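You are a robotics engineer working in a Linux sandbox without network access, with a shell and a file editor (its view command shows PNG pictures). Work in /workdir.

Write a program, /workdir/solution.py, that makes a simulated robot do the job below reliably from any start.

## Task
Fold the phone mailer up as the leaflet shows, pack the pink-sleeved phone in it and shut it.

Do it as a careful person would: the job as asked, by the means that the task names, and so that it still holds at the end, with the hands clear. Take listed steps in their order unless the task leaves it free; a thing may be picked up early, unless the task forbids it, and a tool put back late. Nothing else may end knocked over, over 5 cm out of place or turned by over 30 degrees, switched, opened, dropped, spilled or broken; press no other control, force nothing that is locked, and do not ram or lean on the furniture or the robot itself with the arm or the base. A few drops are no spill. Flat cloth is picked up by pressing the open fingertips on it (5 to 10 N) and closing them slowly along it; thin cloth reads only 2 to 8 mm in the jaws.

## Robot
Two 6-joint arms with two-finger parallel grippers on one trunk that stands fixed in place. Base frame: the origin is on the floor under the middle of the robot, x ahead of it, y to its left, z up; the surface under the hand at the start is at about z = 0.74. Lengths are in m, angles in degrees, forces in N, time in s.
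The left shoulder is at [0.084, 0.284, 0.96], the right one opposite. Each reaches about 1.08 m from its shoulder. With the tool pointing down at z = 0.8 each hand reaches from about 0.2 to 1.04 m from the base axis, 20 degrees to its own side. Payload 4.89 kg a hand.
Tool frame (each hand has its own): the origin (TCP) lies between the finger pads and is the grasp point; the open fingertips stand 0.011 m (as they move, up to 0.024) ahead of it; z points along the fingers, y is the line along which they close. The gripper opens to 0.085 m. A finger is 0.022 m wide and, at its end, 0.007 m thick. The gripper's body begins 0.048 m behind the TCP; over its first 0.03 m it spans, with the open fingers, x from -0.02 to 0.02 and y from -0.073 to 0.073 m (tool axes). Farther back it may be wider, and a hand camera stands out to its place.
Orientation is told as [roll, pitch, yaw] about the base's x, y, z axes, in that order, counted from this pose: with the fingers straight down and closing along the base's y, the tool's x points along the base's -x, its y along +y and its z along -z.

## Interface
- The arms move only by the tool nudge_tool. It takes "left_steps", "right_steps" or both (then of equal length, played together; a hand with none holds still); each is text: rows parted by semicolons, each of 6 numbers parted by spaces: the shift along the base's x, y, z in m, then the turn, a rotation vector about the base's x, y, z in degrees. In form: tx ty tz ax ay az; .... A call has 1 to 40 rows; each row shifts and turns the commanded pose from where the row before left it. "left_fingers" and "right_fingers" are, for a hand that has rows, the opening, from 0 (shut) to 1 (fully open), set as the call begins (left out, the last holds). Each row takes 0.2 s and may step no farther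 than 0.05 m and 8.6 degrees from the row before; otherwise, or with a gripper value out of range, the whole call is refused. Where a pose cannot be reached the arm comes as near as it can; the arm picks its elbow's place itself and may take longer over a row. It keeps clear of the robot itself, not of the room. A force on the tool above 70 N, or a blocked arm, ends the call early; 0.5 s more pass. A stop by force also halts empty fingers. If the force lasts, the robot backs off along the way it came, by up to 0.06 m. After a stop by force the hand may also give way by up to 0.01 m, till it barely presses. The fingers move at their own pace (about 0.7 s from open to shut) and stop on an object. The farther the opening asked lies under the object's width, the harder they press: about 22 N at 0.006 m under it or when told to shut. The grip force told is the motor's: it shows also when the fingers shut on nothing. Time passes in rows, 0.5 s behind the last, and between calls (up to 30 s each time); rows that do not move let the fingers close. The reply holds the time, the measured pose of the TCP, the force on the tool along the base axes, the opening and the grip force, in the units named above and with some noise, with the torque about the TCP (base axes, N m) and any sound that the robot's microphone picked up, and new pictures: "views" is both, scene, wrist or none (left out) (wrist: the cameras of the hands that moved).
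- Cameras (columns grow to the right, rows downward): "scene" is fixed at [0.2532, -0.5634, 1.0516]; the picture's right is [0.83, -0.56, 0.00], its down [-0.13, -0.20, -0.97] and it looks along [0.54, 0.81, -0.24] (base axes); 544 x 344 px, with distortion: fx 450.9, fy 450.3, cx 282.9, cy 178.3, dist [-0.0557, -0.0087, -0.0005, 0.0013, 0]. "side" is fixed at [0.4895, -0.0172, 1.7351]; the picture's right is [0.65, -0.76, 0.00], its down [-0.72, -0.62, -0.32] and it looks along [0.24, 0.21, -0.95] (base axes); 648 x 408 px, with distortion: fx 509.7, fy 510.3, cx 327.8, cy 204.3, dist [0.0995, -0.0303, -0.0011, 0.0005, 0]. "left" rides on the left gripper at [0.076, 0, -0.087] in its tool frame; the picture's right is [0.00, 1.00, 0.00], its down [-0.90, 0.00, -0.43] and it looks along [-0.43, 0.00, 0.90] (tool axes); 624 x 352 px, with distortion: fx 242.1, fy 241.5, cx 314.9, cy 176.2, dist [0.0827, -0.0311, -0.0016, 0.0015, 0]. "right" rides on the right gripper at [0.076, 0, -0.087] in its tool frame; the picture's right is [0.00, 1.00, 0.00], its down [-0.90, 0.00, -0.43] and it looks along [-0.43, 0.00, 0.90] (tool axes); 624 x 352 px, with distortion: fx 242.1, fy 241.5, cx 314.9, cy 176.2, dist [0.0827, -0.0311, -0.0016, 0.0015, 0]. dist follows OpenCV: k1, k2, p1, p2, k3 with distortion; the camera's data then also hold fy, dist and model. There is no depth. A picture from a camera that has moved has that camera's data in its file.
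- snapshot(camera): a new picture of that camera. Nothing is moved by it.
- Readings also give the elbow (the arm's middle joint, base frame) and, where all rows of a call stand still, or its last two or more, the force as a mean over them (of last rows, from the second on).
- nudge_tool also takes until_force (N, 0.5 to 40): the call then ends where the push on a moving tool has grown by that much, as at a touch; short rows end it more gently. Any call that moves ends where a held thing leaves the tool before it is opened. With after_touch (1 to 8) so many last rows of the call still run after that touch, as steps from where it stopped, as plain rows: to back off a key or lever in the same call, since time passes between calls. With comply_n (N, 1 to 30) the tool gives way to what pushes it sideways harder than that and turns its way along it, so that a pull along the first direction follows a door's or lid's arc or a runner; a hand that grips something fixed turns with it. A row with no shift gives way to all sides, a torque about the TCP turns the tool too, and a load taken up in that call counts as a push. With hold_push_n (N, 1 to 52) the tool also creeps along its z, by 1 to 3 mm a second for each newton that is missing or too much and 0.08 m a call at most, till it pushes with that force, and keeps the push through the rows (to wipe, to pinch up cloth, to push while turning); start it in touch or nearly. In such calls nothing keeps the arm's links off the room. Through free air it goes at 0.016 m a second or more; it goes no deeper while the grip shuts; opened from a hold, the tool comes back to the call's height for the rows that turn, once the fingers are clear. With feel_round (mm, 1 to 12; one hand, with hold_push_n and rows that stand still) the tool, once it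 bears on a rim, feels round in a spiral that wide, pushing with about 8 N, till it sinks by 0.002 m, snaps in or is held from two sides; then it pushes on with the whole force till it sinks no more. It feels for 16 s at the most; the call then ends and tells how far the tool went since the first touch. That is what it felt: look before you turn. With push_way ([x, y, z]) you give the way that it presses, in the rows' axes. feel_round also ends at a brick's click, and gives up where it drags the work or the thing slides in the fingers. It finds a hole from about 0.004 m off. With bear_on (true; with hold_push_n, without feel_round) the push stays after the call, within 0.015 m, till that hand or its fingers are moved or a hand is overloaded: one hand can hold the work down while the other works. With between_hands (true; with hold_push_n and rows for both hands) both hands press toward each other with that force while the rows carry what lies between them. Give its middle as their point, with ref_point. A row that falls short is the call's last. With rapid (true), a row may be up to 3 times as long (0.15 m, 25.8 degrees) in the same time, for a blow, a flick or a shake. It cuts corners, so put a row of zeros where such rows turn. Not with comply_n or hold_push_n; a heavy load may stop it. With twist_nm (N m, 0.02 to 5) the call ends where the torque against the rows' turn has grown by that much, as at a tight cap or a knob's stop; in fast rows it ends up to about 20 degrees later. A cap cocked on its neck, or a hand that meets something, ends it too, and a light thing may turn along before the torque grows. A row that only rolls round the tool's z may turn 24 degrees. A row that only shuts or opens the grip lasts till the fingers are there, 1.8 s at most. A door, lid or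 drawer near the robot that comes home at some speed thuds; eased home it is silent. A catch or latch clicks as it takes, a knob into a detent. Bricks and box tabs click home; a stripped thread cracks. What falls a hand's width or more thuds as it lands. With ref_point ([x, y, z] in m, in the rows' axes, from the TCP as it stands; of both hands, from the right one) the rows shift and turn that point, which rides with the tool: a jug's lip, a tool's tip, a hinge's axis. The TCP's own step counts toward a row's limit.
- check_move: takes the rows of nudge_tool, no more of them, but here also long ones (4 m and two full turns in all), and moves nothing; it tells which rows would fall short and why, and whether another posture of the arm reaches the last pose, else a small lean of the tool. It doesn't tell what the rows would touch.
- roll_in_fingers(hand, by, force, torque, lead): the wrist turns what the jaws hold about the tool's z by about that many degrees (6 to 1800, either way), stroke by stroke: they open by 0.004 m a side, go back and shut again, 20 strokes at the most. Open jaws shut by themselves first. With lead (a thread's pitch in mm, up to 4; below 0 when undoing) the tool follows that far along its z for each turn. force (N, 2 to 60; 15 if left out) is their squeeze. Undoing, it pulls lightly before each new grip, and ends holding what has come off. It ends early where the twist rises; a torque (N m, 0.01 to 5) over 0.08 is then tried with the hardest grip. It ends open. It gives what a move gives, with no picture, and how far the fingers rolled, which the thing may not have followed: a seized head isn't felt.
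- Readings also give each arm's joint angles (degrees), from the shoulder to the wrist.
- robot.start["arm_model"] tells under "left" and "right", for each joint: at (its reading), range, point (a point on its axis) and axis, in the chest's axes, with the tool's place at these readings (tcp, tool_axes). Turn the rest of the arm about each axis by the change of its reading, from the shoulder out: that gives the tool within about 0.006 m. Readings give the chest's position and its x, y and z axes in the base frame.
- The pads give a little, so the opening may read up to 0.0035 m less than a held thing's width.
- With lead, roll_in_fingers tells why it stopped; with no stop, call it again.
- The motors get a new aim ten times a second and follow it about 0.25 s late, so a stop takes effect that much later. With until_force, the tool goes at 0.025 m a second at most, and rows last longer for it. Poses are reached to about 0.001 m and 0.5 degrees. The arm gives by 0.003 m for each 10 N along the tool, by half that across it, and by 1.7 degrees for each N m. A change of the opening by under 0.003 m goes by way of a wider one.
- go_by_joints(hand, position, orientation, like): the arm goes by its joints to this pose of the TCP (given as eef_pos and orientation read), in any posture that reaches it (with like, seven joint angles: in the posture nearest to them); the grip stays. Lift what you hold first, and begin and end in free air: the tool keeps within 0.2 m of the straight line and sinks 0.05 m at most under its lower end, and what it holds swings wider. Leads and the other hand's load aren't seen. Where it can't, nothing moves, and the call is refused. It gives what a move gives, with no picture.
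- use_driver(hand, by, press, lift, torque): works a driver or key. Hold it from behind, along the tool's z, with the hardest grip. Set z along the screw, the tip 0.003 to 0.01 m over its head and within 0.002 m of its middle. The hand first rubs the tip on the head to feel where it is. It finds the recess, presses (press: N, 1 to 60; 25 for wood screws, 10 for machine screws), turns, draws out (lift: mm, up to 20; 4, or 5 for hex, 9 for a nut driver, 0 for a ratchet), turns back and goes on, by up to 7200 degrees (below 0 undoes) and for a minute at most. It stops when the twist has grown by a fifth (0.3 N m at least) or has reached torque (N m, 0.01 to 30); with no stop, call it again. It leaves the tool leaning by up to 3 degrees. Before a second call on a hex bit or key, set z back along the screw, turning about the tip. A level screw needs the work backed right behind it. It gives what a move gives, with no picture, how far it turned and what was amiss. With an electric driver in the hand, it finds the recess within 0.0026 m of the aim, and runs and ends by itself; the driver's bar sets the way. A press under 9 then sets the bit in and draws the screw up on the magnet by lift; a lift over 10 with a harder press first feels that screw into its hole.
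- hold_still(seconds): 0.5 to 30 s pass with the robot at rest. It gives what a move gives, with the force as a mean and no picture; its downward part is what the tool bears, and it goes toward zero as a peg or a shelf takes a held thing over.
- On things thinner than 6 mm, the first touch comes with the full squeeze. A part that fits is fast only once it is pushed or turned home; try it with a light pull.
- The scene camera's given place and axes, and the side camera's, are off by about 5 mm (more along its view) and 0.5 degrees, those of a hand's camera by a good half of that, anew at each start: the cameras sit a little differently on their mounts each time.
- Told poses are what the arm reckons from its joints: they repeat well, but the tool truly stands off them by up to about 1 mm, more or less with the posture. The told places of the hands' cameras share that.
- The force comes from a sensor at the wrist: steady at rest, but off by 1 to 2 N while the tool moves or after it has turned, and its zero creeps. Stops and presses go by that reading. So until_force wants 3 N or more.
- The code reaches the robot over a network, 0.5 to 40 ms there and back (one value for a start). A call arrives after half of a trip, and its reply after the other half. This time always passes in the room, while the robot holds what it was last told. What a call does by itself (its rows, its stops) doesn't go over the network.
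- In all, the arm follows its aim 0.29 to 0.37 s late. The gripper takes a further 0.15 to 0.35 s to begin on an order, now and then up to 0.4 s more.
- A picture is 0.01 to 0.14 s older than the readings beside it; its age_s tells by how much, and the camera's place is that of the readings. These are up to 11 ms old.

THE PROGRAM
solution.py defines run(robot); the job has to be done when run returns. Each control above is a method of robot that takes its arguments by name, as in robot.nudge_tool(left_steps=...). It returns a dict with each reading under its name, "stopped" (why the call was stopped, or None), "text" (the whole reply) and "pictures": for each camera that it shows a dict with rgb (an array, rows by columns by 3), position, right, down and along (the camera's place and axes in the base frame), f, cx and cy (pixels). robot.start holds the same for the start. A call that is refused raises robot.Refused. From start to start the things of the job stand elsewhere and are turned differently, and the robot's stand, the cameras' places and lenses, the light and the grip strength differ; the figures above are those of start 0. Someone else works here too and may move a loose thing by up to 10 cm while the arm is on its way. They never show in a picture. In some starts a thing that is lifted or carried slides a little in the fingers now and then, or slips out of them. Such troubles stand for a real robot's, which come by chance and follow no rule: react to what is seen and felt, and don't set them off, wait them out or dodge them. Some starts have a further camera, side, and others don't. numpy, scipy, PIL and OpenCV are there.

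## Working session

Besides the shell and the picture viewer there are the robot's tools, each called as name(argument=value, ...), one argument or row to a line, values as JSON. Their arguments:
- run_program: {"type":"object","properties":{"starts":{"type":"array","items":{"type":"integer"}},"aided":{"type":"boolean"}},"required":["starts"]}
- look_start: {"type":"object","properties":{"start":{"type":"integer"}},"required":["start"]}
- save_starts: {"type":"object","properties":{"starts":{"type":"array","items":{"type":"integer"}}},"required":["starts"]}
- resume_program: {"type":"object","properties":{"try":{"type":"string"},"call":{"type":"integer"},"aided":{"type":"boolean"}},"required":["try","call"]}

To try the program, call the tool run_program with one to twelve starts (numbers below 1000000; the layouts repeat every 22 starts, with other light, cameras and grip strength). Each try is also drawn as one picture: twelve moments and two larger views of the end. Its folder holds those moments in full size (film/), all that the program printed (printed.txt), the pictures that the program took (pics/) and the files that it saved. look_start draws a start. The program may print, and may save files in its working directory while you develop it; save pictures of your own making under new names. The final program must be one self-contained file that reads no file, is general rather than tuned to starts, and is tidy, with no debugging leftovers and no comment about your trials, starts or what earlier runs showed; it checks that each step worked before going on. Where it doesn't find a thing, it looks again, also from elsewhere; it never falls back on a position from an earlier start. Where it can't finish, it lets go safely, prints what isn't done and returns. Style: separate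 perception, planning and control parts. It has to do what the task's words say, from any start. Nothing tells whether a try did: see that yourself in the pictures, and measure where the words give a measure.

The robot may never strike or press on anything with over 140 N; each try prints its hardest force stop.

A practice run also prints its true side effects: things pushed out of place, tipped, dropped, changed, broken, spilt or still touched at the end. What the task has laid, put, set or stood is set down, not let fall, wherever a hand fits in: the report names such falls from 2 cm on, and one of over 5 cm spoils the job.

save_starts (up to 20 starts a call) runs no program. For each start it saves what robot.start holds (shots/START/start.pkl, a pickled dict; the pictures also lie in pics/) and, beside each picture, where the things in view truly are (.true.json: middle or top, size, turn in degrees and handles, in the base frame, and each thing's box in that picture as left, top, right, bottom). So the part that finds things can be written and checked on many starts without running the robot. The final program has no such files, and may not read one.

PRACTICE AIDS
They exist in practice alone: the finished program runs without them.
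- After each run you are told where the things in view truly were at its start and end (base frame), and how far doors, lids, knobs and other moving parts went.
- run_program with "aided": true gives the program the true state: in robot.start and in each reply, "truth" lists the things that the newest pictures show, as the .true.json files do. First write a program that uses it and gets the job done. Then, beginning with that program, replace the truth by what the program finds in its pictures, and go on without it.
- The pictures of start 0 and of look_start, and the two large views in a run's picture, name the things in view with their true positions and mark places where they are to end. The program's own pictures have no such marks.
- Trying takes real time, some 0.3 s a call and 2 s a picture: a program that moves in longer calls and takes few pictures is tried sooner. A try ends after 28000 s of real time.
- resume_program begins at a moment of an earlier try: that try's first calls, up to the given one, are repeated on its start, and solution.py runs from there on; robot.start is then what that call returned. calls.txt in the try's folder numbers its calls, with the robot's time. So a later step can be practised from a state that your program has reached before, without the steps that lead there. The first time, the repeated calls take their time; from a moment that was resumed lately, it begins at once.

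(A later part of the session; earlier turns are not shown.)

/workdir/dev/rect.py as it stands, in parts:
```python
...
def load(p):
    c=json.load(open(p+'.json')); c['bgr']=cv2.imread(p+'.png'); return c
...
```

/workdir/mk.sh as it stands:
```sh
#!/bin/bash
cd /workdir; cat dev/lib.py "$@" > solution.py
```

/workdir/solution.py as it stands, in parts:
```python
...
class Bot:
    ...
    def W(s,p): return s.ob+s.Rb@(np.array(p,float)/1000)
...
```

View /workdir/shots/9/pics/000_side.png

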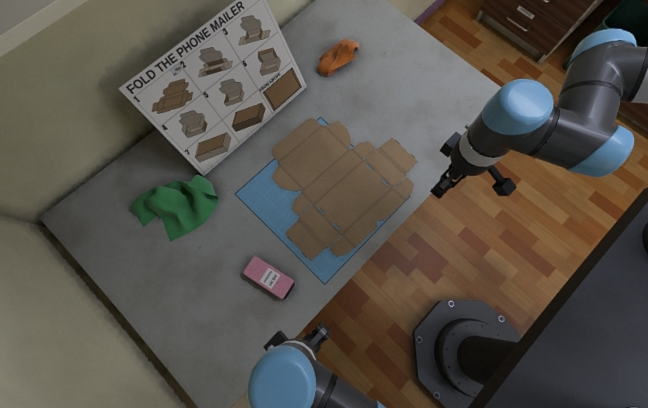

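```bash
cd /workdir
cat > dev/lib.py <<'EOF'
import numpy as np, cv2, json, time
from scipy.spatial.transform import Rotation as Rot
np.set_printoptions(precision=1, suppress=True, linewidth=200)
R0=np.diag([-1.,1,-1])
X,Y,Z=np.eye(3)
def A(*v): return np.array(v,float)
def rv(v): return Rot.from_rotvec(np.radians(np.array(v,float))).as_matrix()
def unit(v): v=np.array(v,float); return v/np.linalg.norm(v)
def sind(a): return np.sin(np.radians(a))
def cosd(a): return np.cos(np.radians(a))
def fmt(v): return ' '.join('%.1f'%x for x in v)
def att(cam,lx=0,ly=0):
    """tool attitude in box frame: camera side at azimuth cam (deg), top leaning toward +x by lx, +y by ly"""
    x=A(cosd(cam),sind(cam),0); R=np.c_[x,np.cross(-Z,x),-Z]
    return rv([-ly,0,0])@rv([0,lx,0])@R
def ahead(g):
    "tip ahead of TCP for opening g (mm)"
    return 24+np.sqrt(57.5**2-(g/2-5.7)**2)-57.2
def corners(R,g=0,side=0):
    "fingertip corners relative to tip centre; side=+-1 only that finger (tool y sign)"
    ys=[-(g/2+7),g/2+7] if side==0 else [side*g/2,side*(g/2+7)]
    return np.array([R@A(a,b,0) for a in(-11,11) for b in ys])
def sup(R,n,g=0,side=0): return (corners(R,g,side)@n).max()
class Stop(Exception): pass
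class Bot:
    """box frame, mm. pose = (tip centre, R)"""
    def __init__(s,robot):
        s.r=robot; s.last=robot.start; s.cmd={}; s.truth={}; s.g={}
        for h in('left','right'):
            s.cmd[h]=s.raw(h); s.g[h]=max(0,s.last[h+'_opening']*1000)
        s.note(robot.start)
    def note(s,rep):
        if 'left_eef_pos' in rep: s.last=rep
        tr=rep.get('truth'); s.fresh=set()
        if tr:
            for t in tr: s.truth[t['name']]=t; s.fresh.add(t['name'])
        return rep
    def raw(s,h):
        return np.array(s.last[h+'_eef_pos'],float), Rot.from_euler('xyz',s.last[h+'_orientation'],degrees=True).as_matrix()@R0
    def F(s,h): return s.Rb.T@np.array(s.last[h+'_ft_force'])
    def world(s,h,pose):
        p,R=pose; R=s.Rb@R
        return s.ob+s.Rb@np.array(p,float)/1000-R[:,2]*ahead(s.g[h])/1000,R
    def local(s,h,pose,g=None):
        p,R=pose
        return s.Rb.T@(p+R[:,2]*ahead(s.g[h] if g is None else g)/1000-s.ob)*1000, s.Rb.T@R
    def at(s,h): return s.local(h,s.cmd[h])
    def meas(s,h): return s.local(h,s.raw(h),max(0,s.last[h+'_opening']*1000))
    def rows(s,start,path,v,w):
        p,R=start; out=[]
        for q,Q in path:
            d=q-p; r=np.degrees(Rot.from_matrix(Q@R.T).as_rotvec())
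            n=int(max(1,np.ceil(np.linalg.norm(d)*1000/v-1e-6),np.ceil(np.linalg.norm(r)/w-1e-6)))
            out+=[np.r_[d/n,r/n]]*n; p,R=q,Q
        return out
    def go(s,paths,g={},v=40,w=8.0,tag=None,**kw):
        s.g.update(g)
        paths={h:[s.world(h,q) for q in p] for h,p in paths.items()}
        rows={h:s.rows(s.cmd[h],p,v,w) for h,p in paths.items()}
        n=max(len(r) for r in rows.values())
        for h in rows: rows[h]+= [np.zeros(6)]*(n-len(rows[h]))
        for i in range(0,n,40):
            a={h+'_steps':';'.join(' '.join('%.5f'%x for x in r) for r in rows[h][i:i+40]) for h in rows}
            if i==0:
                for h,f in g.items(): a[h+'_fingers']=min(1,f/85)
            rep=s.note(s.r.nudge_tool(**a,**kw))
            extra=[l for l in rep['text'].split('\n') if not l.startswith(('time_s','left_','right_','chest','left joints','right joints'))]
            extra=[l[:160] for l in extra if 'changed by as much' not in l and 'stops so far' not in l]
            if extra: print('   !!',extra)
            if rep['stopped'] and 'passed its limit' in rep['stopped']: raise Stop()
            if rep['stopped']: break
        for h in paths:
            s.cmd[h]=paths[h][-1]
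        if rep['stopped']:
            for h in s.cmd: s.cmd[h]=s.raw(h)
        for h in paths:
            if not rep['stopped'] and np.linalg.norm(s.raw(h)[0]-s.cmd[h][0])>0.012+0.0007*np.linalg.norm(s.F(h)):
                print('SHORT',tag,h,s.meas(h)[0],s.at(h)[0]); raise Stop()
        if tag: s.say(tag,*paths)
        return rep
    def say(s,tag,*hs):
        print(f"[{tag}] t={s.last['time_s']:.0f}",*[f"{h[0].upper()} {fmt(s.meas(h)[0])} F {fmt(s.F(h))}"+(' o %.1f'%(s.last[h+'_opening']*1000) if s.last[h+'_opening']>0.002 else '') for h in hs or('left','right')])
    def mv(s,h,*path,g=None,**kw): return s.go({h:list(path)},{} if g is None else {h:g},**kw)
    def shift(s,h,d,**kw):
        p,R=s.at(h); return s.mv(h,(p+d,R),**kw)
    def frame(s,m=None):
        m=m or s.truth['phone mailer']; s.Rb=rv([0,0,m['yaw']]); s.ob=A(m['centre'][0],m['centre'][1],0.740)
    def fine(s):
        "refine frame from truth centres of far panels"
        pass
    def angles(s,tag='',cams=('side',)):
        fr=set()
        for c in cams:
            s.note(s.r.snapshot(camera=c)); fr|=s.fresh
        m=s.truth['phone mailer']
        ab=lambda n:''.join(w[0] for w in n[13:].split()).upper()
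        print('  <%s>'%tag,'box',fmt(s.Rb.T@(np.array(m['centre'])-s.ob)*1000),m['yaw'],m['tilt'],' '.join('%s=%.1f'%(ab(n),s.truth[n]['now']) for n in sorted(fr) if 'now' in s.truth[n] and abs(s.truth[n]['now'])>0.3))
    def press(s,h,want,tag=None,n=3):
        "servo the resting force on the tool to want (box frame), given zero f0"
        for i in range(n):
            e=want-(s.F(h)-s.f0[h])
            if np.abs(e).max()<2: break
            s.shift(h,-e*0.36,v=4)
        if tag: s.say(tag,h)
    def hold(s,h,xy,R,N=22,lat=(0,0),z0=3):
        z=z0+sup(R,-Z)
        s.mv(h,(A(*xy,z+60),R),(A(*xy,z+4),R),g=0)
        s.f0=getattr(s,'f0',{}); s.f0[h]=s.F(h)
        s.mv(h,(A(*xy,z-3),R),v=3)
        s.press(h,A(*lat,N),'hold')

def run(robot):
    b=Bot(robot)
    try: main(b)
    except Stop: print('stopped early')
EOF
cat > dev/e3.py <<'EOF'
def main(b):
    b.frame()
    Rw=att(-90); Rh=att(90,-35)
    P=lambda y,z,R=Rw:(A(30,y-sup(R,Y),z+sup(R,-Z)),R)
    b.go({'left':[(A(0,5,150),Rh)],'right':[P(-120,150),P(-117,4)]},{'left':0,'right':0})
    b.say('free')
    b.mv('right',P(-117,-1.5),v=3,tag='table')
    b.mv('right',P(-117,0.5))
    b.hold('left',(15,5),Rh,26,(0,4))
    for R,nm in((Rw,'x'),(att(0),'y')):
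      for sq in(6,4):
        b.mv('right',P(-125,10,R),P(-117,0.3,R))
        b.mv('right',P(-112+sq,0.3,R),v=4); b.say('sq%d%s'%(sq,nm))
        b.mv('right',P(-112+sq+.2,6,R),v=6); b.say('up'); b.angles('',('right',))
        for t in(2,):
            b.note(b.r.hold_still(seconds=t)); b.say('w','right'); b.angles('',('right',))
        b.mv('right',P(-125,7,R))
    b.angles('end',('right',))
EOF
./mk.sh dev/e3.py
```

```text
(no output)
```

run_program(
  starts=[9],
  aided=true,
)

```text
start 9: the program ran to its end; ended at 5 s after 1 calls; force stops 0; side effects: none; picture: runs/017_start9/film.png
truly, at the start (base frame, m): phone mailer middle [0.719, 0.025, 0.741], turned -92.0 degrees; pink-sleeved phone middle [0.719, 0.349, 0.75], turned 103.0 degrees; phone mailer inside top [0.723, 0.025, 0.743], turned -92.0 degrees; phone mailer right front ear middle [0.63, -0.097, 0.741], turned to -0.0 degrees (shut 90.0, open 0.0); phone mailer front wall middle [0.634, 0.029, 0.741], turned to 0.0 degrees (shut 90.0, open 0.0); phone mailer right outer wall middle [0.714, -0.105, 0.741], turned to -0.0 degrees (shut 90.0, open 0.0); phone mailer right wall top middle [0.712, -0.134, 0.741], turned to 0.0 degrees (shut 90.0, open 0.0); phone mailer right inner wall middle [0.711, -0.164, 0.741], turned to 0.0 degrees (shut 90.0, open 0.0); phone mailer right back ear middle [0.798, -0.104, 0.741], turned to 0.0 degrees (shut 90.0, open 0.0); phone mailer left front ear middle [0.64, 0.155, 0.741], turned to -0.0 degrees (shut 90.0, open 0.0); phone mailer left inner wall middle [0.727, 0.214, 0.741], turned to 0.0 degrees (shut 90.0, open 0.0); phone mailer back wall middle [0.805, 0.022, 0.741], turned to -0.0 degrees (shut 90.0, open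 0.0); phone mailer left wall top middle [0.726, 0.185, 0.741], turned to 0.0 degrees (shut 90.0, open 0.0); phone mailer left outer wall middle [0.725, 0.155, 0.741], turned to -0.0 degrees (shut 90.0, open 0.0); phone mailer right lid wing middle [0.885, -0.093, 0.741], turned to 0.0 degrees (shut 90.0, open 0.0); phone mailer left back ear middle [0.809, 0.147, 0.741], turned to 0.0 degrees (shut 90.0, open 0.0)
truly, at the end (base frame, m): phone mailer middle [0.719, 0.025, 0.741], turned -92.0 degrees; pink-sleeved phone middle [0.719, 0.349, 0.75], turned 103.0 degrees; phone mailer inside top [0.723, 0.025, 0.743], turned -92.0 degrees; phone mailer front wall middle [0.634, 0.029, 0.741], turned to 0.0 degrees (shut 90.0, open 0.0); phone mailer right front ear middle [0.63, -0.097, 0.741], turned to -0.0 degrees (shut 90.0, open 0.0); phone mailer right outer wall middle [0.714, -0.105, 0.741], turned to -0.0 degrees (shut 90.0, open 0.0); phone mailer left front ear middle [0.64, 0.155, 0.741], turned to -0.0 degrees (shut 90.0, open 0.0); phone mailer right wall top middle [0.712, -0.134, 0.741], turned to 0.0 degrees (shut 90.0, open 0.0); phone mailer back wall middle [0.805, 0.022, 0.741], turned to -0.0 degrees (shut 90.0, open 0.0); phone mailer left outer wall middle [0.725, 0.155, 0.741], turned to -0.0 degrees (shut 90.0, open 0.0); phone mailer right inner wall middle [0.711, -0.164, 0.741], turned to 0.0 degrees (shut 90.0, open 0.0); phone mailer left wall top middle [0.726, 0.185, 0.741], turned to 0.0 degrees (shut 90.0, open 0.0); phone mailer left back ear middle [0.809, 0.147, 0.741], turned to 0.0 degrees (shut 90.0, open 0.0); phone mailer left inner wall middle [0.727, 0.214, 0.741], turned to 0.0 degrees (shut 90.0, open 0.0); phone mailer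 right back ear middle [0.798, -0.104, 0.741], turned to 0.0 degrees (shut 90.0, open 0.0); phone mailer lid middle [0.889, 0.018, 0.741], turned to -0.0 degrees (shut 90.0, open 0.0)
truly, parts that move: phone mailer right front ear turns from 90 (shut) to 0 (open) degrees: -0 at the start, -0 to -0 on the way, -0 at the end; phone mailer front wall turns from 90 (shut) to 0 (open) degrees: 0 at the start, 0 to 0 on the way, 0 at the end; phone mailer right outer wall turns from 90 (shut) to 0 (open) degrees: -0 at the start, -0 to -0 on the way, -0 at the end; phone mailer right wall top turns from 90 (shut) to 0 (open) degrees: 0 at the start, 0 to 0 on the way, 0 at the end; phone mailer right inner wall turns from 90 (shut) to 0 (open) degrees: 0 at the start, 0 to 0 on the way, 0 at the end; phone mailer right back ear turns from 90 (shut) to 0 (open) degrees: 0 at the start, 0 to 0 on the way, 0 at the end; phone mailer left front ear turns from 90 (shut) to 0 (open) degrees: -0 at the start, -0 to -0 on the way, -0 at the end; phone mailer left inner wall turns from 90 (shut) to 0 (open) degrees: 0 at the start, 0 to 0 on the way, 0 at the end
   !! ['left hand out of reach, approached as far as the arm can: row 22 (row 22: joint 6 at its end (1 is at the shoulder); short by 0.004 m and 2.0 degrees)']
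SHORT None left [-19.3  -7.2 152.8] [ -0.   5. 150.]
stopped early
```

```bash
cd /workdir; python3 -c "
import pickle,numpy as np
np.set_printoptions(precision=4,suppress=True)
for k in (9,6):
    s=pickle.load(open(f'shots/{k}/start.pkl','rb'))
    print([x for x in s.keys()])
    for h in ('left','right'):
        m=s['arm_model'][h]
        print(h,{a:b for a,b in m.items() if a!='joints'})
        for j in m.get('joints',[]): print('  ',j)
        print(s[h+'_joint angles'] if h+'_joint angles' in s else None, s[h+'_eef_pos'], s[h+'_orientation'], s[h+'_elbow'])
    print({a:s[a] for a in s if 'chest' in a})
"
```

```text
['stopped', 'text', 'time_s', 'left_eef_pos', 'left_orientation', 'left_ft_force', 'left_wrist_torque', 'left_opening', 'left_finger_force', 'left_joint angles', 'left_elbow', 'right_eef_pos', 'right_orientation', 'right_ft_force', 'right_wrist_torque', 'right_opening', 'right_finger_force', 'right_joint angles', 'right_elbow', 'chest position', 'chest axes', 'pictures', 'arm_model']
left {'at': [-13.46, -0.73, 0.0, 114.23, 113.5, 89.98, -13.46], 'range': [[-170.0, 170.0], [-95.0, 112.0], [0.0, 0.0], [2.0, 164.0], [-66.0, 273.0], [-170.0, 170.0], [-175.0, 175.0]], 'point': [[0.06, 0.42, 0.0], [0.0921, 0.2858, 0.0], [0.0921, 0.2858, 0.0], [0.0563, 0.4119, 0.425], [0.4059, 0.4956, 0.2687], [0.4355, 0.3721, 0.2687], [0.5328, 0.3954, 0.1687]], 'axis': [[0.0, 0.0, -1.0], [-0.2328, 0.9725, 0.0], [0.0, 0.0, 0.0], [-0.2328, 0.9725, 0.0], [0.2328, -0.9725, 0.0], [0.9725, 0.2328, 0.0001], [-0.0002, 0.0004, 1.0]], 'slides': [False, False, False, False, False, False, False], 'tcp': [0.5328, 0.3953, 0.0266], 'tool_axes': [[-1.0, -0.0001, -0.0002], [-0.0001, 1.0, -0.0004], [0.0002, -0.0004, -1.0]]}
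[-13.5, -0.7, 0.0, 114.2, 113.5, 90.0, -13.5] [0.5331, 0.3952, 0.9868] [0.0, 0.0, 0.0] [0.056, 0.4119, 1.385]
right {'at': [20.98, 15.92, 0.0, 96.0, 111.89, 90.06, 21.08], 'range': [[-170.0, 170.0], [-95.0, 112.0], [0.0, 0.0], [2.0, 164.0], [-66.0, 273.0], [-170.0, 170.0], [-175.0, 175.0]], 'point': [[0.06, -0.42, 0.0], [0.0106, -0.2912, 0.0], [0.0106, -0.2912, 0.0], [0.1663, -0.3717, 0.4087], [0.5059, -0.2415, 0.2624], [0.4604, -0.1229, 0.2624], [0.5538, -0.0872, 0.1623]], 'axis': [[0.0, 0.0, 1.0], [-0.3581, 0.9337, 0.0], [0.0, 0.0, 0.0], [-0.3581, 0.9337, 0.0], [0.3581, -0.9337, 0.0], [-0.9337, -0.3581, 0.0005], [-0.0001, -0.0011, -1.0]], 'slides': [False, False, False, False, False, False, False], 'tcp': [0.5537, -0.0874, 0.0203], 'tool_axes': [[-1.0, 0.0016, 0.0001], [0.0016, 1.0, -0.0011], [-0.0001, -0.0011, -1.0]]}
[21.0, 15.9, 0.0, 96.0, 111.9, 90.1, 21.1] [0.5538, -0.0876, 0.9804] [-0.1, 0.0, -0.1] [0.166, -0.372, 1.369]
{'chest position': [-0.0001, -0.0001, 0.9599], 'chest axes': [[1.0, -0.0004, 0.0], [0.0004, 1.0, 0.0], [0.0, 0.0, 1.0]]}
['stopped', 'text', 'time_s', 'left_eef_pos', 'left_orientation', 'left_ft_force', 'left_wrist_torque', 'left_opening', 'left_finger_force', 'left_joint angles', 'left_elbow', 'right_eef_pos', 'right_orientation', 'right_ft_force', 'right_wrist_torque', 'right_opening', 'right_finger_force', 'right_joint angles', 'right_elbow', 'chest position', 'chest axes', 'pictures', 'arm_model']
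left {'at': [31.17, 24.92, 0.0, 75.55, 100.45, 90.01, 31.16], 'range': [[-170.0, 170.0], [-95.0, 112.0], [0.0, 0.0], [2.0, 164.0], [-66.0, 273.0], [-170.0, 170.0], [-175.0, 175.0]], 'point': [[0.06, 0.42, 0.0], [-0.0114, 0.3019, 0.0], [-0.0114, 0.3019, 0.0], [0.2096, 0.3213, 0.3854], [0.5394, 0.1218, 0.3142], [0.4737, 0.0131, 0.3142], [0.5592, -0.0386, 0.2142]], 'axis': [[0.0, 0.0, -1.0], [0.5176, 0.8556, 0.0], [0.0, 0.0, 0.0], [0.5176, 0.8556, 0.0], [-0.5176, -0.8556, 0.0], [0.8556, -0.5176, -0.0004], [0.0003, -0.0003, 1.0]], 'slides': [False, False, False, False, False, False, False], 'tcp': [0.5592, -0.0386, 0.0721], 'tool_axes': [[-1.0, 0.0002, 0.0003], [0.0002, 1.0, 0.0003], [-0.0003, 0.0003, -1.0]]}
[31.2, 24.9, 0.0, 75.5, 100.4, 90.0, 31.2] [0.5592, -0.0386, 1.0321] [0.0, 0.0, 0.0] [0.2102, 0.3208, 1.3451]
right {'at': [-34.77, -8.26, 0.0, 116.11, 107.87, 90.02, -34.79], 'range': [[-170.0, 170.0], [-95.0, 112.0], [0.0, 0.0], [2.0, 164.0], [-66.0, 273.0], [-170.0, 170.0], [-175.0, 175.0]], 'point': [[0.06, -0.42, 0.0], [0.1387, -0.3066, 0.0], [0.1387, -0.3066, 0.0], [0.0138, -0.3794, 0.4206], [0.3204, -0.5922, 0.3005], [0.3928, -0.4879, 0.3005], [0.4749, -0.545, 0.2005]], 'axis': [[0.0, 0.0, 1.0], [0.5703, 0.8215, 0.0], [0.0, 0.0, 0.0], [0.5703, 0.8215, 0.0], [-0.5703, -0.8215, 0.0], [-0.8215, 0.5703, -0.0003], [0.0001, -0.0004, -1.0]], 'slides': [False, False, False, False, False, False, False], 'tcp': [0.475, -0.545, 0.0584], 'tool_axes': [[-1.0, -0.0003, -0.0001], [-0.0003, 1.0, -0.0004], [0.0001, -0.0004, -1.0]]}
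[-34.8, -8.3, 0.0, 116.1, 107.9, 90.0, -34.8] [0.4748, -0.545, 1.0187] [0.0, 0.0, 0.0] [0.0138, -0.3792, 1.3809]
{'chest position': [0.0001, -0.0, 0.9599], 'chest axes': [[1.0, 0.0, 0.0], [0.0, 1.0, 0.0], [0.0, 0.0, 1.0]]}
```

```bash
cd /workdir; cat > dev/fake.py <<'EOF'
"""dry run of solution.py: kinematics only"""
import sys, pickle, json, numpy as np, importlib.util
from scipy.spatial.transform import Rotation as Rot
R0=np.diag([-1.,1,-1]); Z=np.array([0,0,1.])
def ik(h,p,R):
    sg=1 if h=='right' else -1
    S=np.array([0.06,-0.42*sg,0.96]); z=R[:,2]; W=p-0.242*z-S
    phi=np.arctan2(W[1],W[0])-np.arcsin(sg*0.134/np.hypot(W[0],W[1]))
    r=np.array([np.cos(phi),np.sin(phi),0]); n=np.array([-r[1],r[0],0])
    a5=np.cross(z,n); s5=np.linalg.norm(a5); a5/=s5
    J=W-0.1*a5; u,v=J@r,J[2]; d=np.hypot(u,v)
    c=np.clip((d*d-.425**2-.392**2)/(2*.425*.392),-1,1); q3=np.arccos(c)
    el=np.arctan2(v,u)+np.arctan2(.392*np.sin(q3),.425+.392*np.cos(q3))
    q2=90-np.degrees(el); q4=q2+np.degrees(q3)+np.degrees(np.arctan2(a5[2],a5@r))
    x=R[:,0]; q6=sg*np.degrees(np.arctan2(np.cross(-a5,x)@z,-a5@x))
    E=S+.425*(np.cos(el)*r+np.sin(el)*Z)+sg*.007*n
    return dict(q=[sg*np.degrees(phi),q2,np.degrees(q3),q4,np.degrees(np.arccos(-sg*z@n)),q6],d=d,E=E,J4=S+J-sg*.127*n,J5=S+J,W=S+W)
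def boxes(g):
    "tool frame mm: (centre, half, R)"
    a=24+np.sqrt(57.5**2-(g/2-5.7)**2)-57.2; B=[]; I=np.eye(3)
    def link(p,q,hw,ht):
        p,q=np.array([0,*p]),np.array([0,*q]); d=q-p; L=np.linalg.norm(d); d/=L
        B.append(((p+q)/2,np.array([hw,ht,L/2+ht*.7]),np.c_[[1,0,0],np.cross(d,[1,0,0]),d]))
    t=(85-g)/85*.8
    for s in(1,-1):
        y=g/2
        B.append((np.array([0,s*(y+3.75),a-18.75]),np.array([11,3.75,18.75]),I))
        link((s*(y+8),a-22),(s*(y+9),a-42),11,4)
        link((s*(y+8),a-44.5),(s*(y+25.5),a-51),13.5,6)
        link((s*(y+7.5),a-44.5),(s*13.2,-77.5),19.5,5)
        D=(s*(30.6+31.7*np.cos(t-.119)),-83.5+31.7*np.sin(t-.119))
        link((s*(y+25.5),a-51),D,12,6); link(D,(s*30.6,-83.5),12,7)
    B.append((np.array([0,0,-72.]),np.array([20,38,9.]),I))
    B.append((np.array([0,0,-110.]),np.array([36,40,30.]),I))
    B.append((np.array([0,0,-190.]),np.array([37,37,50.]),I))
    C=np.c_[[0,1,0],[-.9,0,-.43],[-.43,0,.9]]
    B.append((np.array([76,0,-87.])-11.5*C[:,2],np.array([21,21,11.5]),C))
    return B
G=np.array([(a,b,c) for a in(-1,0,1) for b in(-1,0,1) for c in(-1,-.5,0,.5,1)])
def solid(p,R,g): return [(p*1000+R@c,h,R@Q) for c,h,Q in boxes(g)]
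def pts(B): return np.vstack([c+(G*h)@Q.T for c,h,Q in B])
def dist(P,B):
    out=[]
    for c,h,Q in B:
        q=np.abs((P-c)@Q)-h; out.append(np.linalg.norm(np.maximum(q,0),axis=1)+np.minimum(q.max(1),0))
    return np.min(out,0)
def armballs(k):
    P=[k['E']+(k['J4']-k['E'])*t for t in np.linspace(0,1,9)]+[(k['J4']+k['J5'])/2,k['J5'],(k['J5']+k['W'])/2,k['W']]
    return np.array(P)*1000
class Refused(Exception): pass
class Fake:
    Refused=Refused
    def __init__(s,k):
        s.start=pickle.load(open(f'/workdir/shots/{k}/start.pkl','rb')); T={}
        for c in('scene','side','left','right'):
            for t in json.load(open(f'/workdir/shots/{k}/pics/000_{c}.true.json'))['things']: T[t['name']]=t
        s.T=list(T.values()); s.start['truth']=s.T; s.t=0; s.n=0
        s.p={h:np.array(s.start[h+'_eef_pos']) for h in('left','right')}
        s.R={h:Rot.from_euler('xyz',s.start[h+'_orientation'],degrees=True).as_matrix()@R0 for h in s.p}
        s.g={h:85. for h in s.p}; s.q6={h:0 for h in s.p}; s.worst=dict(hands=1e9,arms=1e9,d=0)
    def rep(s):
        o=dict(stopped=None,text='',time_s=s.t,truth=s.T,pictures={})
        for h in s.p:
            o[h+'_eef_pos']=list(s.p[h]); o[h+'_orientation']=list(Rot.from_matrix(s.R[h]@R0).as_euler('xyz',degrees=True))
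            low=pts(solid(s.p[h],s.R[h],s.g[h]))[:,2].min()
            o[h+'_ft_force']=[0,0,max(0,743-low)*2.8]; o[h+'_opening']=s.g[h]/1000; o[h+'_wrist_torque']=[0,0,0]; o[h+'_finger_force']=0
        return o
    def snapshot(s,camera): return s.rep()
    def hold_still(s,seconds): s.t+=seconds; return s.rep()
    def nudge_tool(s,**a):
        s.n+=1; rows={h:[np.array(r.split(),float) for r in a[h+'_steps'].split(';')] for h in s.p if a.get(h+'_steps')}
        for h in rows:
            if a.get(h+'_fingers') is not None: s.g[h]=a[h+'_fingers']*85
        n=len(next(iter(rows.values()))); s.t+=.2*n+.5; warn={}
        for i in range(n):
            for h in rows:
                r=rows[h][i]; s.p[h]=s.p[h]+r[:3]; s.R[h]=Rot.from_rotvec(np.radians(r[3:])).as_matrix()@s.R[h]
            K={h:ik(h,s.p[h],s.R[h]) for h in s.p}; B={h:solid(s.p[h],s.R[h],s.g[h]) for h in s.p}
            for h,k in K.items():
                if k['d']>.805: warn[h+' reach']=max(warn.get(h+' reach',0),round(k['d'],3))
                if abs(k['q'][5])>170 or abs(k['q'][5]-s.q6[h])>100: warn[h+' q6']=round(k['q'][5])
                s.q6[h]=k['q'][5]; s.worst['d']=max(s.worst['d'],k['d'])
                if k['J4'][2]<.81: warn[h+' wrist low']=round(k['J4'][2],3)
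                if pts(B[h][2:6]+B[h][8:])[:,2].min()<748: warn[h+' body low']=1
            d=min(dist(pts(B['left']),B['right']).min(),dist(pts(B['right']),B['left']).min())
            L,R=armballs(K['left']),armballs(K['right'])
            e=min(np.linalg.norm(L[:,None]-R,axis=2).min()-110,dist(L,B['right']).min()-55,dist(R,B['left']).min()-55)
            s.worst['hands']=min(s.worst['hands'],d); s.worst['arms']=min(s.worst['arms'],e)
            if d<8: warn['hands']=min(warn.get('hands',99),round(d))
            if e<20: warn['arms']=min(warn.get('arms',99),round(e))
        if warn:
            import traceback
            ln=[f'{f.name}:{f.lineno}' for f in traceback.extract_stack() if 'solution' in f.filename][1:-1]
            sys.stderr.write(f'WARN call {s.n} {ln} {warn}\n')
        return s.rep()
if __name__=='__main__':
    import io,contextlib
    sp=importlib.util.spec_from_file_location('solution','/workdir/solution.py'); m=importlib.util.module_from_spec(sp); sp.loader.exec_module(m)
    for k in sys.argv[1:]:
        f=Fake(int(k))
        with contextlib.redirect_stdout(io.StringIO()): m.run(f)
        print(k,'calls',f.n,'t',round(f.t),{a:round(b,3) for a,b in f.worst.items()})
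EOF
python3 -c "
import sys; sys.path.insert(0,'dev')
from fake import *
for k in (9,6):
    f=Fake(k)
    for h in f.p: print(np.round(ik(h,f.p[h],f.R[h])['q'],1), f.start[h+'_joint angles'])
"
sed -i 's/Rh=att(90,-35)/Rh=att(-90,-35)/' dev/e3.py; ./mk.sh dev/e3.py; python3 dev/fake.py 9
```

```text
[-13.4  -0.7 114.2 113.5  90.  -13.4] [-13.5, -0.7, 0.0, 114.2, 113.5, 90.0, -13.5]
[ 21.   15.9  96.  111.9  89.9  21.1] [21.0, 15.9, 0.0, 96.0, 111.9, 90.1, 21.1]
[ 31.2  24.9  75.6 100.5  90.   31.2] [31.2, 24.9, 0.0, 75.5, 100.4, 90.0, 31.2]
[-34.8  -8.3 116.1 107.8  90.  -34.8] [-34.8, -8.3, 0.0, 116.1, 107.9, 90.0, -34.8]
9 calls 24 t 33 {'hands': np.float64(6.88), 'arms': np.float64(27.908), 'd': np.float64(0.616)}WARN call 11 ['main:129', 'mv:83'] {'hands': 7}
```

```bash
cd /workdir; sed -i "s/b.hold('left',(15,5)/b.hold('left',(5,5)/" dev/e3.py; ./mk.sh dev/e3.py; python3 dev/fake.py 9
```

```text
9 calls 24 t 33 {'hands': np.float64(10.025), 'arms': np.float64(27.908), 'd': np.float64(0.616)}
```

run_program(
  starts=[9],
  aided=true,
)

```text
start 9: the program ran to its end; ended at 40 s after 37 calls; force stops 0; side effects: post mailer is still touched; picture: runs/018_start9/film.png
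truly, at the start (base frame, m): phone mailer middle [0.719, 0.025, 0.741], turned -92.0 degrees; pink-sleeved phone middle [0.719, 0.349, 0.75], turned 103.0 degrees; phone mailer inside top [0.723, 0.025, 0.743], turned -92.0 degrees; phone mailer right front ear middle [0.63, -0.097, 0.741], turned to -0.0 degrees (shut 90.0, open 0.0); phone mailer front wall middle [0.634, 0.029, 0.741], turned to 0.0 degrees (shut 90.0, open 0.0); phone mailer right outer wall middle [0.714, -0.105, 0.741], turned to -0.0 degrees (shut 90.0, open 0.0); phone mailer right wall top middle [0.712, -0.134, 0.741], turned to 0.0 degrees (shut 90.0, open 0.0); phone mailer right inner wall middle [0.711, -0.164, 0.741], turned to 0.0 degrees (shut 90.0, open 0.0); phone mailer right back ear middle [0.798, -0.104, 0.741], turned to 0.0 degrees (shut 90.0, open 0.0); phone mailer left front ear middle [0.64, 0.155, 0.741], turned to -0.0 degrees (shut 90.0, open 0.0); phone mailer left inner wall middle [0.727, 0.214, 0.741], turned to 0.0 degrees (shut 90.0, open 0.0); phone mailer back wall middle [0.805, 0.022, 0.741], turned to -0.0 degrees (shut 90.0, open 0.0); phone mailer left wall top middle [0.726, 0.185, 0.741], turned to 0.0 degrees (shut 90.0, open 0.0); phone mailer left outer wall middle [0.725, 0.155, 0.741], turned to -0.0 degrees (shut 90.0, open 0.0); phone mailer right lid wing middle [0.885, -0.093, 0.741], turned to 0.0 degrees (shut 90.0, open 0.0); phone mailer left back ear middle [0.809, 0.147, 0.741], turned to 0.0 degrees (shut 90.0, open 0.0)
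truly, at the end (base frame, m): phone mailer middle [0.719, 0.025, 0.741], turned -92.0 degrees; pink-sleeved phone middle [0.719, 0.349, 0.75], turned 103.0 degrees; phone mailer inside top [0.723, 0.025, 0.743], turned -92.0 degrees; phone mailer front wall middle [0.634, 0.029, 0.742], turned to 0.7 degrees (shut 90.0, open 0.0); phone mailer back wall middle [0.805, 0.022, 0.741], turned to 0.0 degrees (shut 90.0, open 0.0); phone mailer right front ear middle [0.63, -0.097, 0.742], turned to 0.0 degrees (shut 90.0, open 0.0); phone mailer left outer wall middle [0.725, 0.155, 0.741], turned to 0.0 degrees (shut 90.0, open 0.0); phone mailer right outer wall middle [0.714, -0.105, 0.741], turned to 0.0 degrees (shut 90.0, open 0.0); phone mailer left back ear middle [0.809, 0.148, 0.742], turned to 0.0 degrees (shut 90.0, open 0.0); phone mailer left front ear middle [0.64, 0.154, 0.742], turned to 0.0 degrees (shut 90.0, open 0.0); phone mailer left wall top middle [0.726, 0.185, 0.742], turned to -0.0 degrees (shut 90.0, open 0.0); phone mailer right back ear middle [0.799, -0.104, 0.742], turned to 0.0 degrees (shut 90.0, open 0.0); phone mailer lid middle [0.889, 0.018, 0.742], turned to -0.0 degrees (shut 90.0, open 0.0); phone mailer right wall top middle [0.713, -0.135, 0.742], turned to -0.0 degrees (shut 90.0, open 0.0); phone mailer left inner wall middle [0.727, 0.214, 0.742], turned to -0.0 degrees (shut 90.0, open 0.0); phone mailer left lid wing middle [0.895, 0.13, 0.742], turned to 0.0 degrees (shut 90.0, open 0.0)
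truly, parts that move: phone mailer right front ear turns from 90 (shut) to 0 (open) degrees: -0 at the start, -0 to -0 on the way, 0 at the end; phone mailer front wall turns from 90 (shut) to 0 (open) degrees: 0 at the start, 0 to 4.9 on the way, 0.7 at the end; phone mailer right outer wall turns from 90 (shut) to 0 (open) degrees: -0 at the start, -0 to -0 on the way, 0 at the end; phone mailer right wall top turns from 90 (shut) to 0 (open) degrees: 0 at the start, 0 to 0 on the way, -0 at the end; phone mailer right inner wall turns from 90 (shut) to 0 (open) degrees: 0 at the start, 0 to 0 on the way, 0 at the end; phone mailer right back ear turns from 90 (shut) to 0 (open) degrees: 0 at the start, 0 to 0 on the way, 0 at the end; phone mailer left front ear turns from 90 (shut) to 0 (open) degrees: -0 at the start, -0 to -0 on the way, 0 at the end; phone mailer left inner wall turns from 90 (shut) to 0 (open) degrees: 0 at the start, 0 to 0 on the way, -0 at the end
[free] t=3 L -0.1 4.1 149.9 F 0.6 -0.3 -0.5 R 29.5 -127.6 3.8 F -0.1 -0.0 0.1
[table] t=4 R 29.4 -127.9 -0.0 F 0.3 -1.1 3.6
[hold] t=11 L 4.8 4.5 4.2 F 0.7 3.4 25.2
[sq6x] t=13 L 4.8 4.6 4.2 F 1.2 4.6 24.4 R 29.4 -122.8 1.1 F -0.5 -16.5 5.0
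[up] t=14 L 4.8 4.7 4.2 F 1.2 4.4 24.7 R 29.4 -122.3 4.6 F -0.6 -13.0 -0.9
  <> box 0.0 0.0 1.0 -92.0 0 FW=3.9
[w] t=16 R 29.5 -122.1 4.6 F -0.3 -12.8 -0.1
  <> box -0.0 1.0 1.0 -92.0 0 FW=3.8
[sq4x] t=20 L 4.8 4.8 4.2 F 1.1 3.8 24.7 R 29.2 -122.3 0.3 F 0.3 -9.6 2.0
[up] t=20 L 4.8 4.8 4.2 F 1.1 3.6 25.2 R 29.2 -122.3 4.3 F -1.4 -6.9 -1.9
  <> box -0.0 1.0 1.0 -92.0 0 FW=4.5
[w] t=23 R 29.2 -122.3 4.3 F -1.4 -6.6 -1.8
  <> box -0.0 1.0 1.0 -92.0 0 FW=4.6
[sq6y] t=28 L 4.8 4.7 4.2 F 1.6 3.9 24.3 R 29.3 -116.6 0.1 F -0.3 -10.8 4.7
[up] t=29 L 4.8 4.7 4.2 F 0.9 3.7 24.5 R 29.2 -116.4 3.7 F 1.5 -9.4 -0.1
  <> box 0.0 0.0 1.0 -92.0 0 FW=4.6
[w] t=32 R 29.2 -116.4 3.7 F 1.5 -9.3 -0.2
  <> box -0.0 1.0 1.0 -92.0 0 FW=4.6
[sq4y] t=35 L 4.8 4.7 4.2 F 0.9 3.8 24.9 R 29.3 -117.0 0.1 F -0.2 -6.5 4.2
[up] t=35 L 4.8 4.7 4.2 F 0.8 3.5 25.1 R 29.1 -116.6 3.9 F -0.1 -4.9 -0.1
  <> box 0.0 0.0 1.0 -92.0 0 FW=4.9
[w] t=38 R 29.1 -116.6 4.0 F -0.2 -5.1 -0.3
  <> box 0.0 0.0 1.0 -92.0 0 FW=4.9
  <end> box 0.0 0.0 1.0 -92.0 0 FW=0.7
```

```bash
cd /workdir; cat > dev/ops.py <<'EOF'
def steps(a,b,d): return np.linspace(a,b,int(np.ceil(abs(b-a)/d))+1)
class Hinge:
    def __init__(s,p,out): s.p=np.array(p,float); s.o=unit(out); s.ax=np.cross(s.o,Z)
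    def rad(s,t): return s.o*cosd(t)+Z*sind(t)
    def tan(s,t): return -s.o*sind(t)+Z*cosd(t)
    def at(s,t,r,a=0,off=-1.5): return s.p+r*s.rad(t)+off*s.tan(t)+a*s.ax
def face(C,R,push,ov,g=0,side=0):
    "tip centre so that the finger's face toward `push` passes C, ov from the tip"
    cs=corners(R,g,side); k=cs@push; c=cs[k>k.max()-3].mean(0)
    return C+R[:,2]*ov-c-push*(k.max()-c@push),R
def edge_lift(b,h,H,r,a,n,R,sq,top,g=0,side=0,tag=''):
    P=lambda t,s,dz=0:face(H.at(t,r,a)+(n*-s if t==0 else -s*(H.rad(t)*(n@H.o)+H.ax*(n@H.ax)))+Z*(0.3+dz),R,-n,0,g,side)
    b.mv(h,P(0,-8,40),P(0,-6,0),g=g)
    b.mv(h,P(0,sq),v=5,tag=tag+' sq')
    b.mv(h,*[P(t,sq) for t in steps(0,top,min(10,800/r))[1:]],tag=tag+' up')
    p,_=b.at(h); b.mv(h,(p+H.rad(top)*(sq+6),R),v=8)
def rest(p): return 0.59*p-6
def back_wall(b,w,k,s):
    H=Hinge((0,59,1.5),Y); n=unit((s*15,43,0)); a=s*113; r=154.7
    b.hold(k,(0,-30),att(-90,-s*35,-20),25,(0,2))
    R=att(-90-s*19)
    edge_lift(b,w,H,r,a,n,R,4,32,tag='lid'); b.angles()
    R=att(-90-s*19,s*25)
    P=lambda t,sq:face(H.at(t,r,a)-sq*H.rad(t),R,-n,18)
    b.mv(w,(P(9,-12)[0]+Z*30,R),P(9,-10),P(9,3),v=15,tag='lid2')
    R2=att(-90,s*30,15)
    path=[P(t,np.interp(t,[9,50,75],[3,3,0])) for t in steps(9,85,6)[1:]]
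    b.mv(w,*path,tag='lid85'); b.angles()
    Q=lambda t,r,a:face(H.at(t,r,a,1),R2,H.tan(t),0)
    b.mv(w,Q(100,125,s*100),Q(102,40,s*55),v=15,tag='down'); b.angles()
    b.mv(w,*[Q(t,40,s*50) for t in steps(102,140,8)[1:]],tag='over'); b.angles('',('side','scene'))
    b.mv(w,*[Q(t,40,s*50) for t in steps(140,66,12)[1:]]); p,_=b.at(w)
    b.mv(w,(p+A(s*60,30,30),R2),(A(s*210,100,90),att(-90,s*30))); b.angles('back done')
def front_wall(b,w,k,s):
    H=Hinge((0,-59,1.5),-Y); a=-s*35; r=53
    b.shift(k,Z*25); b.hold(k,(s*5,10),att(-90,-s*35),30,(0,5))
    R=att(-90)
    b.mv(w,(A(s*210,-140,90),R))
    edge_lift(b,w,H,r,a,-Y,R,6.5,45,tag='front'); b.angles()
    R=att(-90,0,-15); n=-R[:,0]
    P=lambda t,sq:face(H.at(t,r,a)-sq*H.rad(t),R,n,11)
    b.mv(w,(P(20,-10)[0]+Z*20,R),(P(20,0)[0]-Y*8,R),v=20)
    path=[P(t,np.interp(t,[20,40,60],[3,3,0])) for t in steps(20,70,10)]
    def Q(t):
        R=att(-90,s*np.interp(t,[80,120],[0,25]),-15)
        return face(H.at(t,42,a,1),R,H.tan(t),0)
    b.mv(w,*path,*[Q(t) for t in steps(80,140,10)],tag='front over'); b.angles('',('side','scene'))
    b.mv(w,*[Q(t) for t in steps(140,66,12)[1:]]); p,R=b.at(w)
    b.mv(w,(p+A(0,-20,10),R)); b.angles('front done')
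def ear(b,w,s,e,phi=76,top=135):
    "e=-1 front, +1 back"
    up=A(0,e*cosd(phi),sind(phi)); m=A(0,-e*sind(phi),cosd(phi)); H=A(s*100,e*59,1.5)+up*17
    R=att(-90,s*42)
    def P(t,off=0):
        d=s*X*cosd(t)+m*sind(t); n=-s*X*sind(t)+m*cosd(t)
        return H+36*d-n*(sup(R,n)+1+off),R
    p=P(0,14)[0]
    b.mv(w,(p+A(s*60,0,70),R),(p,R))
    b.mv(w,*[P(t) for t in steps(0,top,12)],tag='ear'); b.angles()
    b.mv(w,*[P(t) for t in steps(top,60,15)[1:]]); b.shift(w,A(s*50,0,70)); b.angles('ear done')
def side_wall(b,w,s):
    H=Hinge((s*103,0,1.5),s*X); g=46; R=att(-90); sd=int(np.sign(R[:,1]@(-s*X))); n=s*X
    b.mv(w,(A(s*260,0,70),R),g=g)
    edge_lift(b,w,H,110,0,n,R,3.5,35,g,sd,tag='side'); b.angles()
    P=lambda t,sq:face(H.at(t,110,0)-sq*H.rad(t),R,-n,15,g,sd)
    b.mv(w,(P(11,-10)[0]+Z*40,R),P(11,-8),v=20)
    b.mv(w,*[P(t,np.interp(t,[11,50,75],[3,3,0])) for t in steps(11,88,8)],tag='side up'); b.angles('',('side','scene'))
    T=A(s*101,0,54.8)
    def Q(t,r=38):
        R=att(-90,s*np.interp(t,[0,70],[0,20])); d=-s*X*sind(t)+Z*cosd(t); nn=-s*X*cosd(t)-Z*sind(t)
        return face(T+r*d,R,unit(-s*X-Z),0,g,sd)
    for t0,t1 in((10,50),(50,90),(90,120)):
        b.mv(w,*[Q(t) for t in steps(t0,t1,10)],tag='roll%d'%t1); b.angles('',('side','scene'))
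EOF
cat > dev/e4.py <<'EOF'
def main(b):
    b.frame(); w,k,s='right','left',1
    b.go({k:[(A(-40,-30,150),att(-90,-35))],w:[(A(130,220,150),att(-109))]},{k:0,w:0})
    back_wall(b,w,k,s); front_wall(b,w,k,s)
    ear(b,w,s,-1); ear(b,w,s,1); side_wall(b,w,s)
EOF
./mk.sh dev/ops.py dev/e4.py; python3 dev/fake.py 9 0 1 2 3
```

```text
9 calls 49 t 75 {'hands': np.float64(15.595), 'arms': np.float64(95.442), 'd': np.float64(0.84)}
0 calls 49 t 75 {'hands': np.float64(15.67), 'arms': np.float64(56.625), 'd': np.float64(0.78)}
1 calls 49 t 75 {'hands': np.float64(15.656), 'arms': np.float64(32.246), 'd': np.float64(0.744)}
2 calls 49 t 75 {'hands': np.float64(15.586), 'arms': np.float64(65.169), 'd': np.float64(0.804)}
3 calls 49 t 76 {'hands': np.float64(15.579), 'arms': np.float64(105.841), 'd': np.float64(0.885)}WARN call 1 ['main:191'] {'right reach': np.float64(0.84)}
WARN call 2 ['main:192', 'back_wall:135', 'hold:107', 'mv:83'] {'right reach': np.float64(0.84)}
WARN call 3 ['main:192', 'back_wall:135', 'hold:109', 'mv:83'] {'right reach': np.float64(0.84)}
WARN call 4 ['main:192', 'back_wall:135', 'hold:110', 'press:103', 'shift:85', 'mv:83'] {'right reach': np.float64(0.84)}
WARN call 5 ['main:192', 'back_wall:135', 'hold:110', 'press:103', 'shift:85', 'mv:83'] {'right reach': np.float64(0.84)}
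WARN call 6 ['main:192', 'back_wall:135', 'hold:110', 'press:103', 'shift:85', 'mv:83'] {'right reach': np.float64(0.84)}
WARN call 7 ['main:192', 'back_wall:137', 'edge_lift:128', 'mv:83'] {'right reach': np.float64(0.837)}
WARN call 8 ['main:192', 'back_wall:137', 'edge_lift:129', 'mv:83'] {'right reach': np.float64(0.828)}
WARN call 9 ['main:192', 'back_wall:137', 'edge_lift:130', 'mv:83'] {'right reach': np.float64(0.825)}
WARN call 10 ['main:192', 'back_wall:137', 'edge_lift:131', 'mv:83'] {'right reach': np.float64(0.821)}
WARN call 11 ['main:192', 'back_wall:140', 'mv:83'] {'right reach': np.float64(0.815)}
WARN call 1 ['main:191'] {'right reach': np.float64(0.885)}
WARN call 2 ['main:192', 'back_wall:135', 'hold:107', 'mv:83'] {'right reach': np.float64(0.885)}
WARN call 3 ['main:192', 'back_wall:135', 'hold:109', 'mv:83'] {'right reach': np.float64(0.885)}
WARN call 4 ['main:192', 'back_wall:135', 'hold:110', 'press:103', 'shift:85', 'mv:83'] {'right reach': np.float64(0.885)}
WARN call 5 ['main:192', 'back_wall:135', 'hold:110', 'press:103', 'shift:85', 'mv:83'] {'right reach': np.float64(0.885)}
WARN call 6 ['main:192', 'back_wall:135', 'hold:110', 'press:103', 'shift:85', 'mv:83'] {'right reach': np.float64(0.885)}
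WARN call 7 ['main:192', 'back_wall:137', 'edge_lift:128', 'mv:83'] {'right reach': np.float64(0.882)}
WARN call 8 ['main:192', 'back_wall:137', 'edge_lift:129', 'mv:83'] {'right reach': np.float64(0.87)}
WARN call 9 ['main:192', 'back_wall:137', 'edge_lift:130', 'mv:83'] {'right reach': np.float64(0.866)}
WARN call 10 ['main:192', 'back_wall:137', 'edge_lift:131', 'mv:83'] {'right reach': np.float64(0.861)}
WARN call 11 ['main:192', 'back_wall:140', 'mv:83'] {'right reach': np.float64(0.878)}
WARN call 12 ['main:192', 'back_wall:143', 'mv:83'] {'right reach': np.float64(0.859)}
WARN call 16 ['main:192', 'back_wall:148', 'mv:83'] {'right reach': np.float64(0.829)}
```

```bash
cd /workdir; python3 - <<'EOF'
s=open('dev/lib.py').read()
s=s.replace('''    def fine(s):
        "refine frame from truth centres of far panels"
        pass
''','''        L={'front wall':(0,-59),'back wall':(0,59),'left outer wall':(-103,0),'right outer wall':(103,0)}
        if all(abs(t.get('now',0))<2 for n,t in s.truth.items() if 'outer' in n or 'top' in n):
            L.update({'left wall top':(-156.3,0),'right wall top':(156.3,0),'left inner wall':(-163,0),'right inner wall':(163,0)})
        P=[(L[n[13:]],t['pivot'][:2]) for n,t in s.truth.items() if n[13:] in L and n in s.fresh]+[((0,0),m['centre'][:2])]
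        a=np.array([complex(*p[0]) for p in P])/1000; c=np.array([complex(*p[1]) for p in P])
        r=((c-c.mean())*np.conj(a-a.mean())).sum(); r=r+2e-2*np.exp(1j*np.radians(m['yaw'])); r/=abs(r); o=c.mean()-r*a.mean()
        s.Rb=rv([0,0,np.degrees(np.angle(r))]); s.ob=A(o.real,o.imag,0.740)
''')
open('dev/lib.py','w').write(s)
EOF
./mk.sh dev/ops.py dev/e4.py; python3 dev/fake.py 1
```

```text
1 calls 49 t 75 {'hands': np.float64(15.58), 'arms': np.float64(32.073), 'd': np.float64(0.744)}
```

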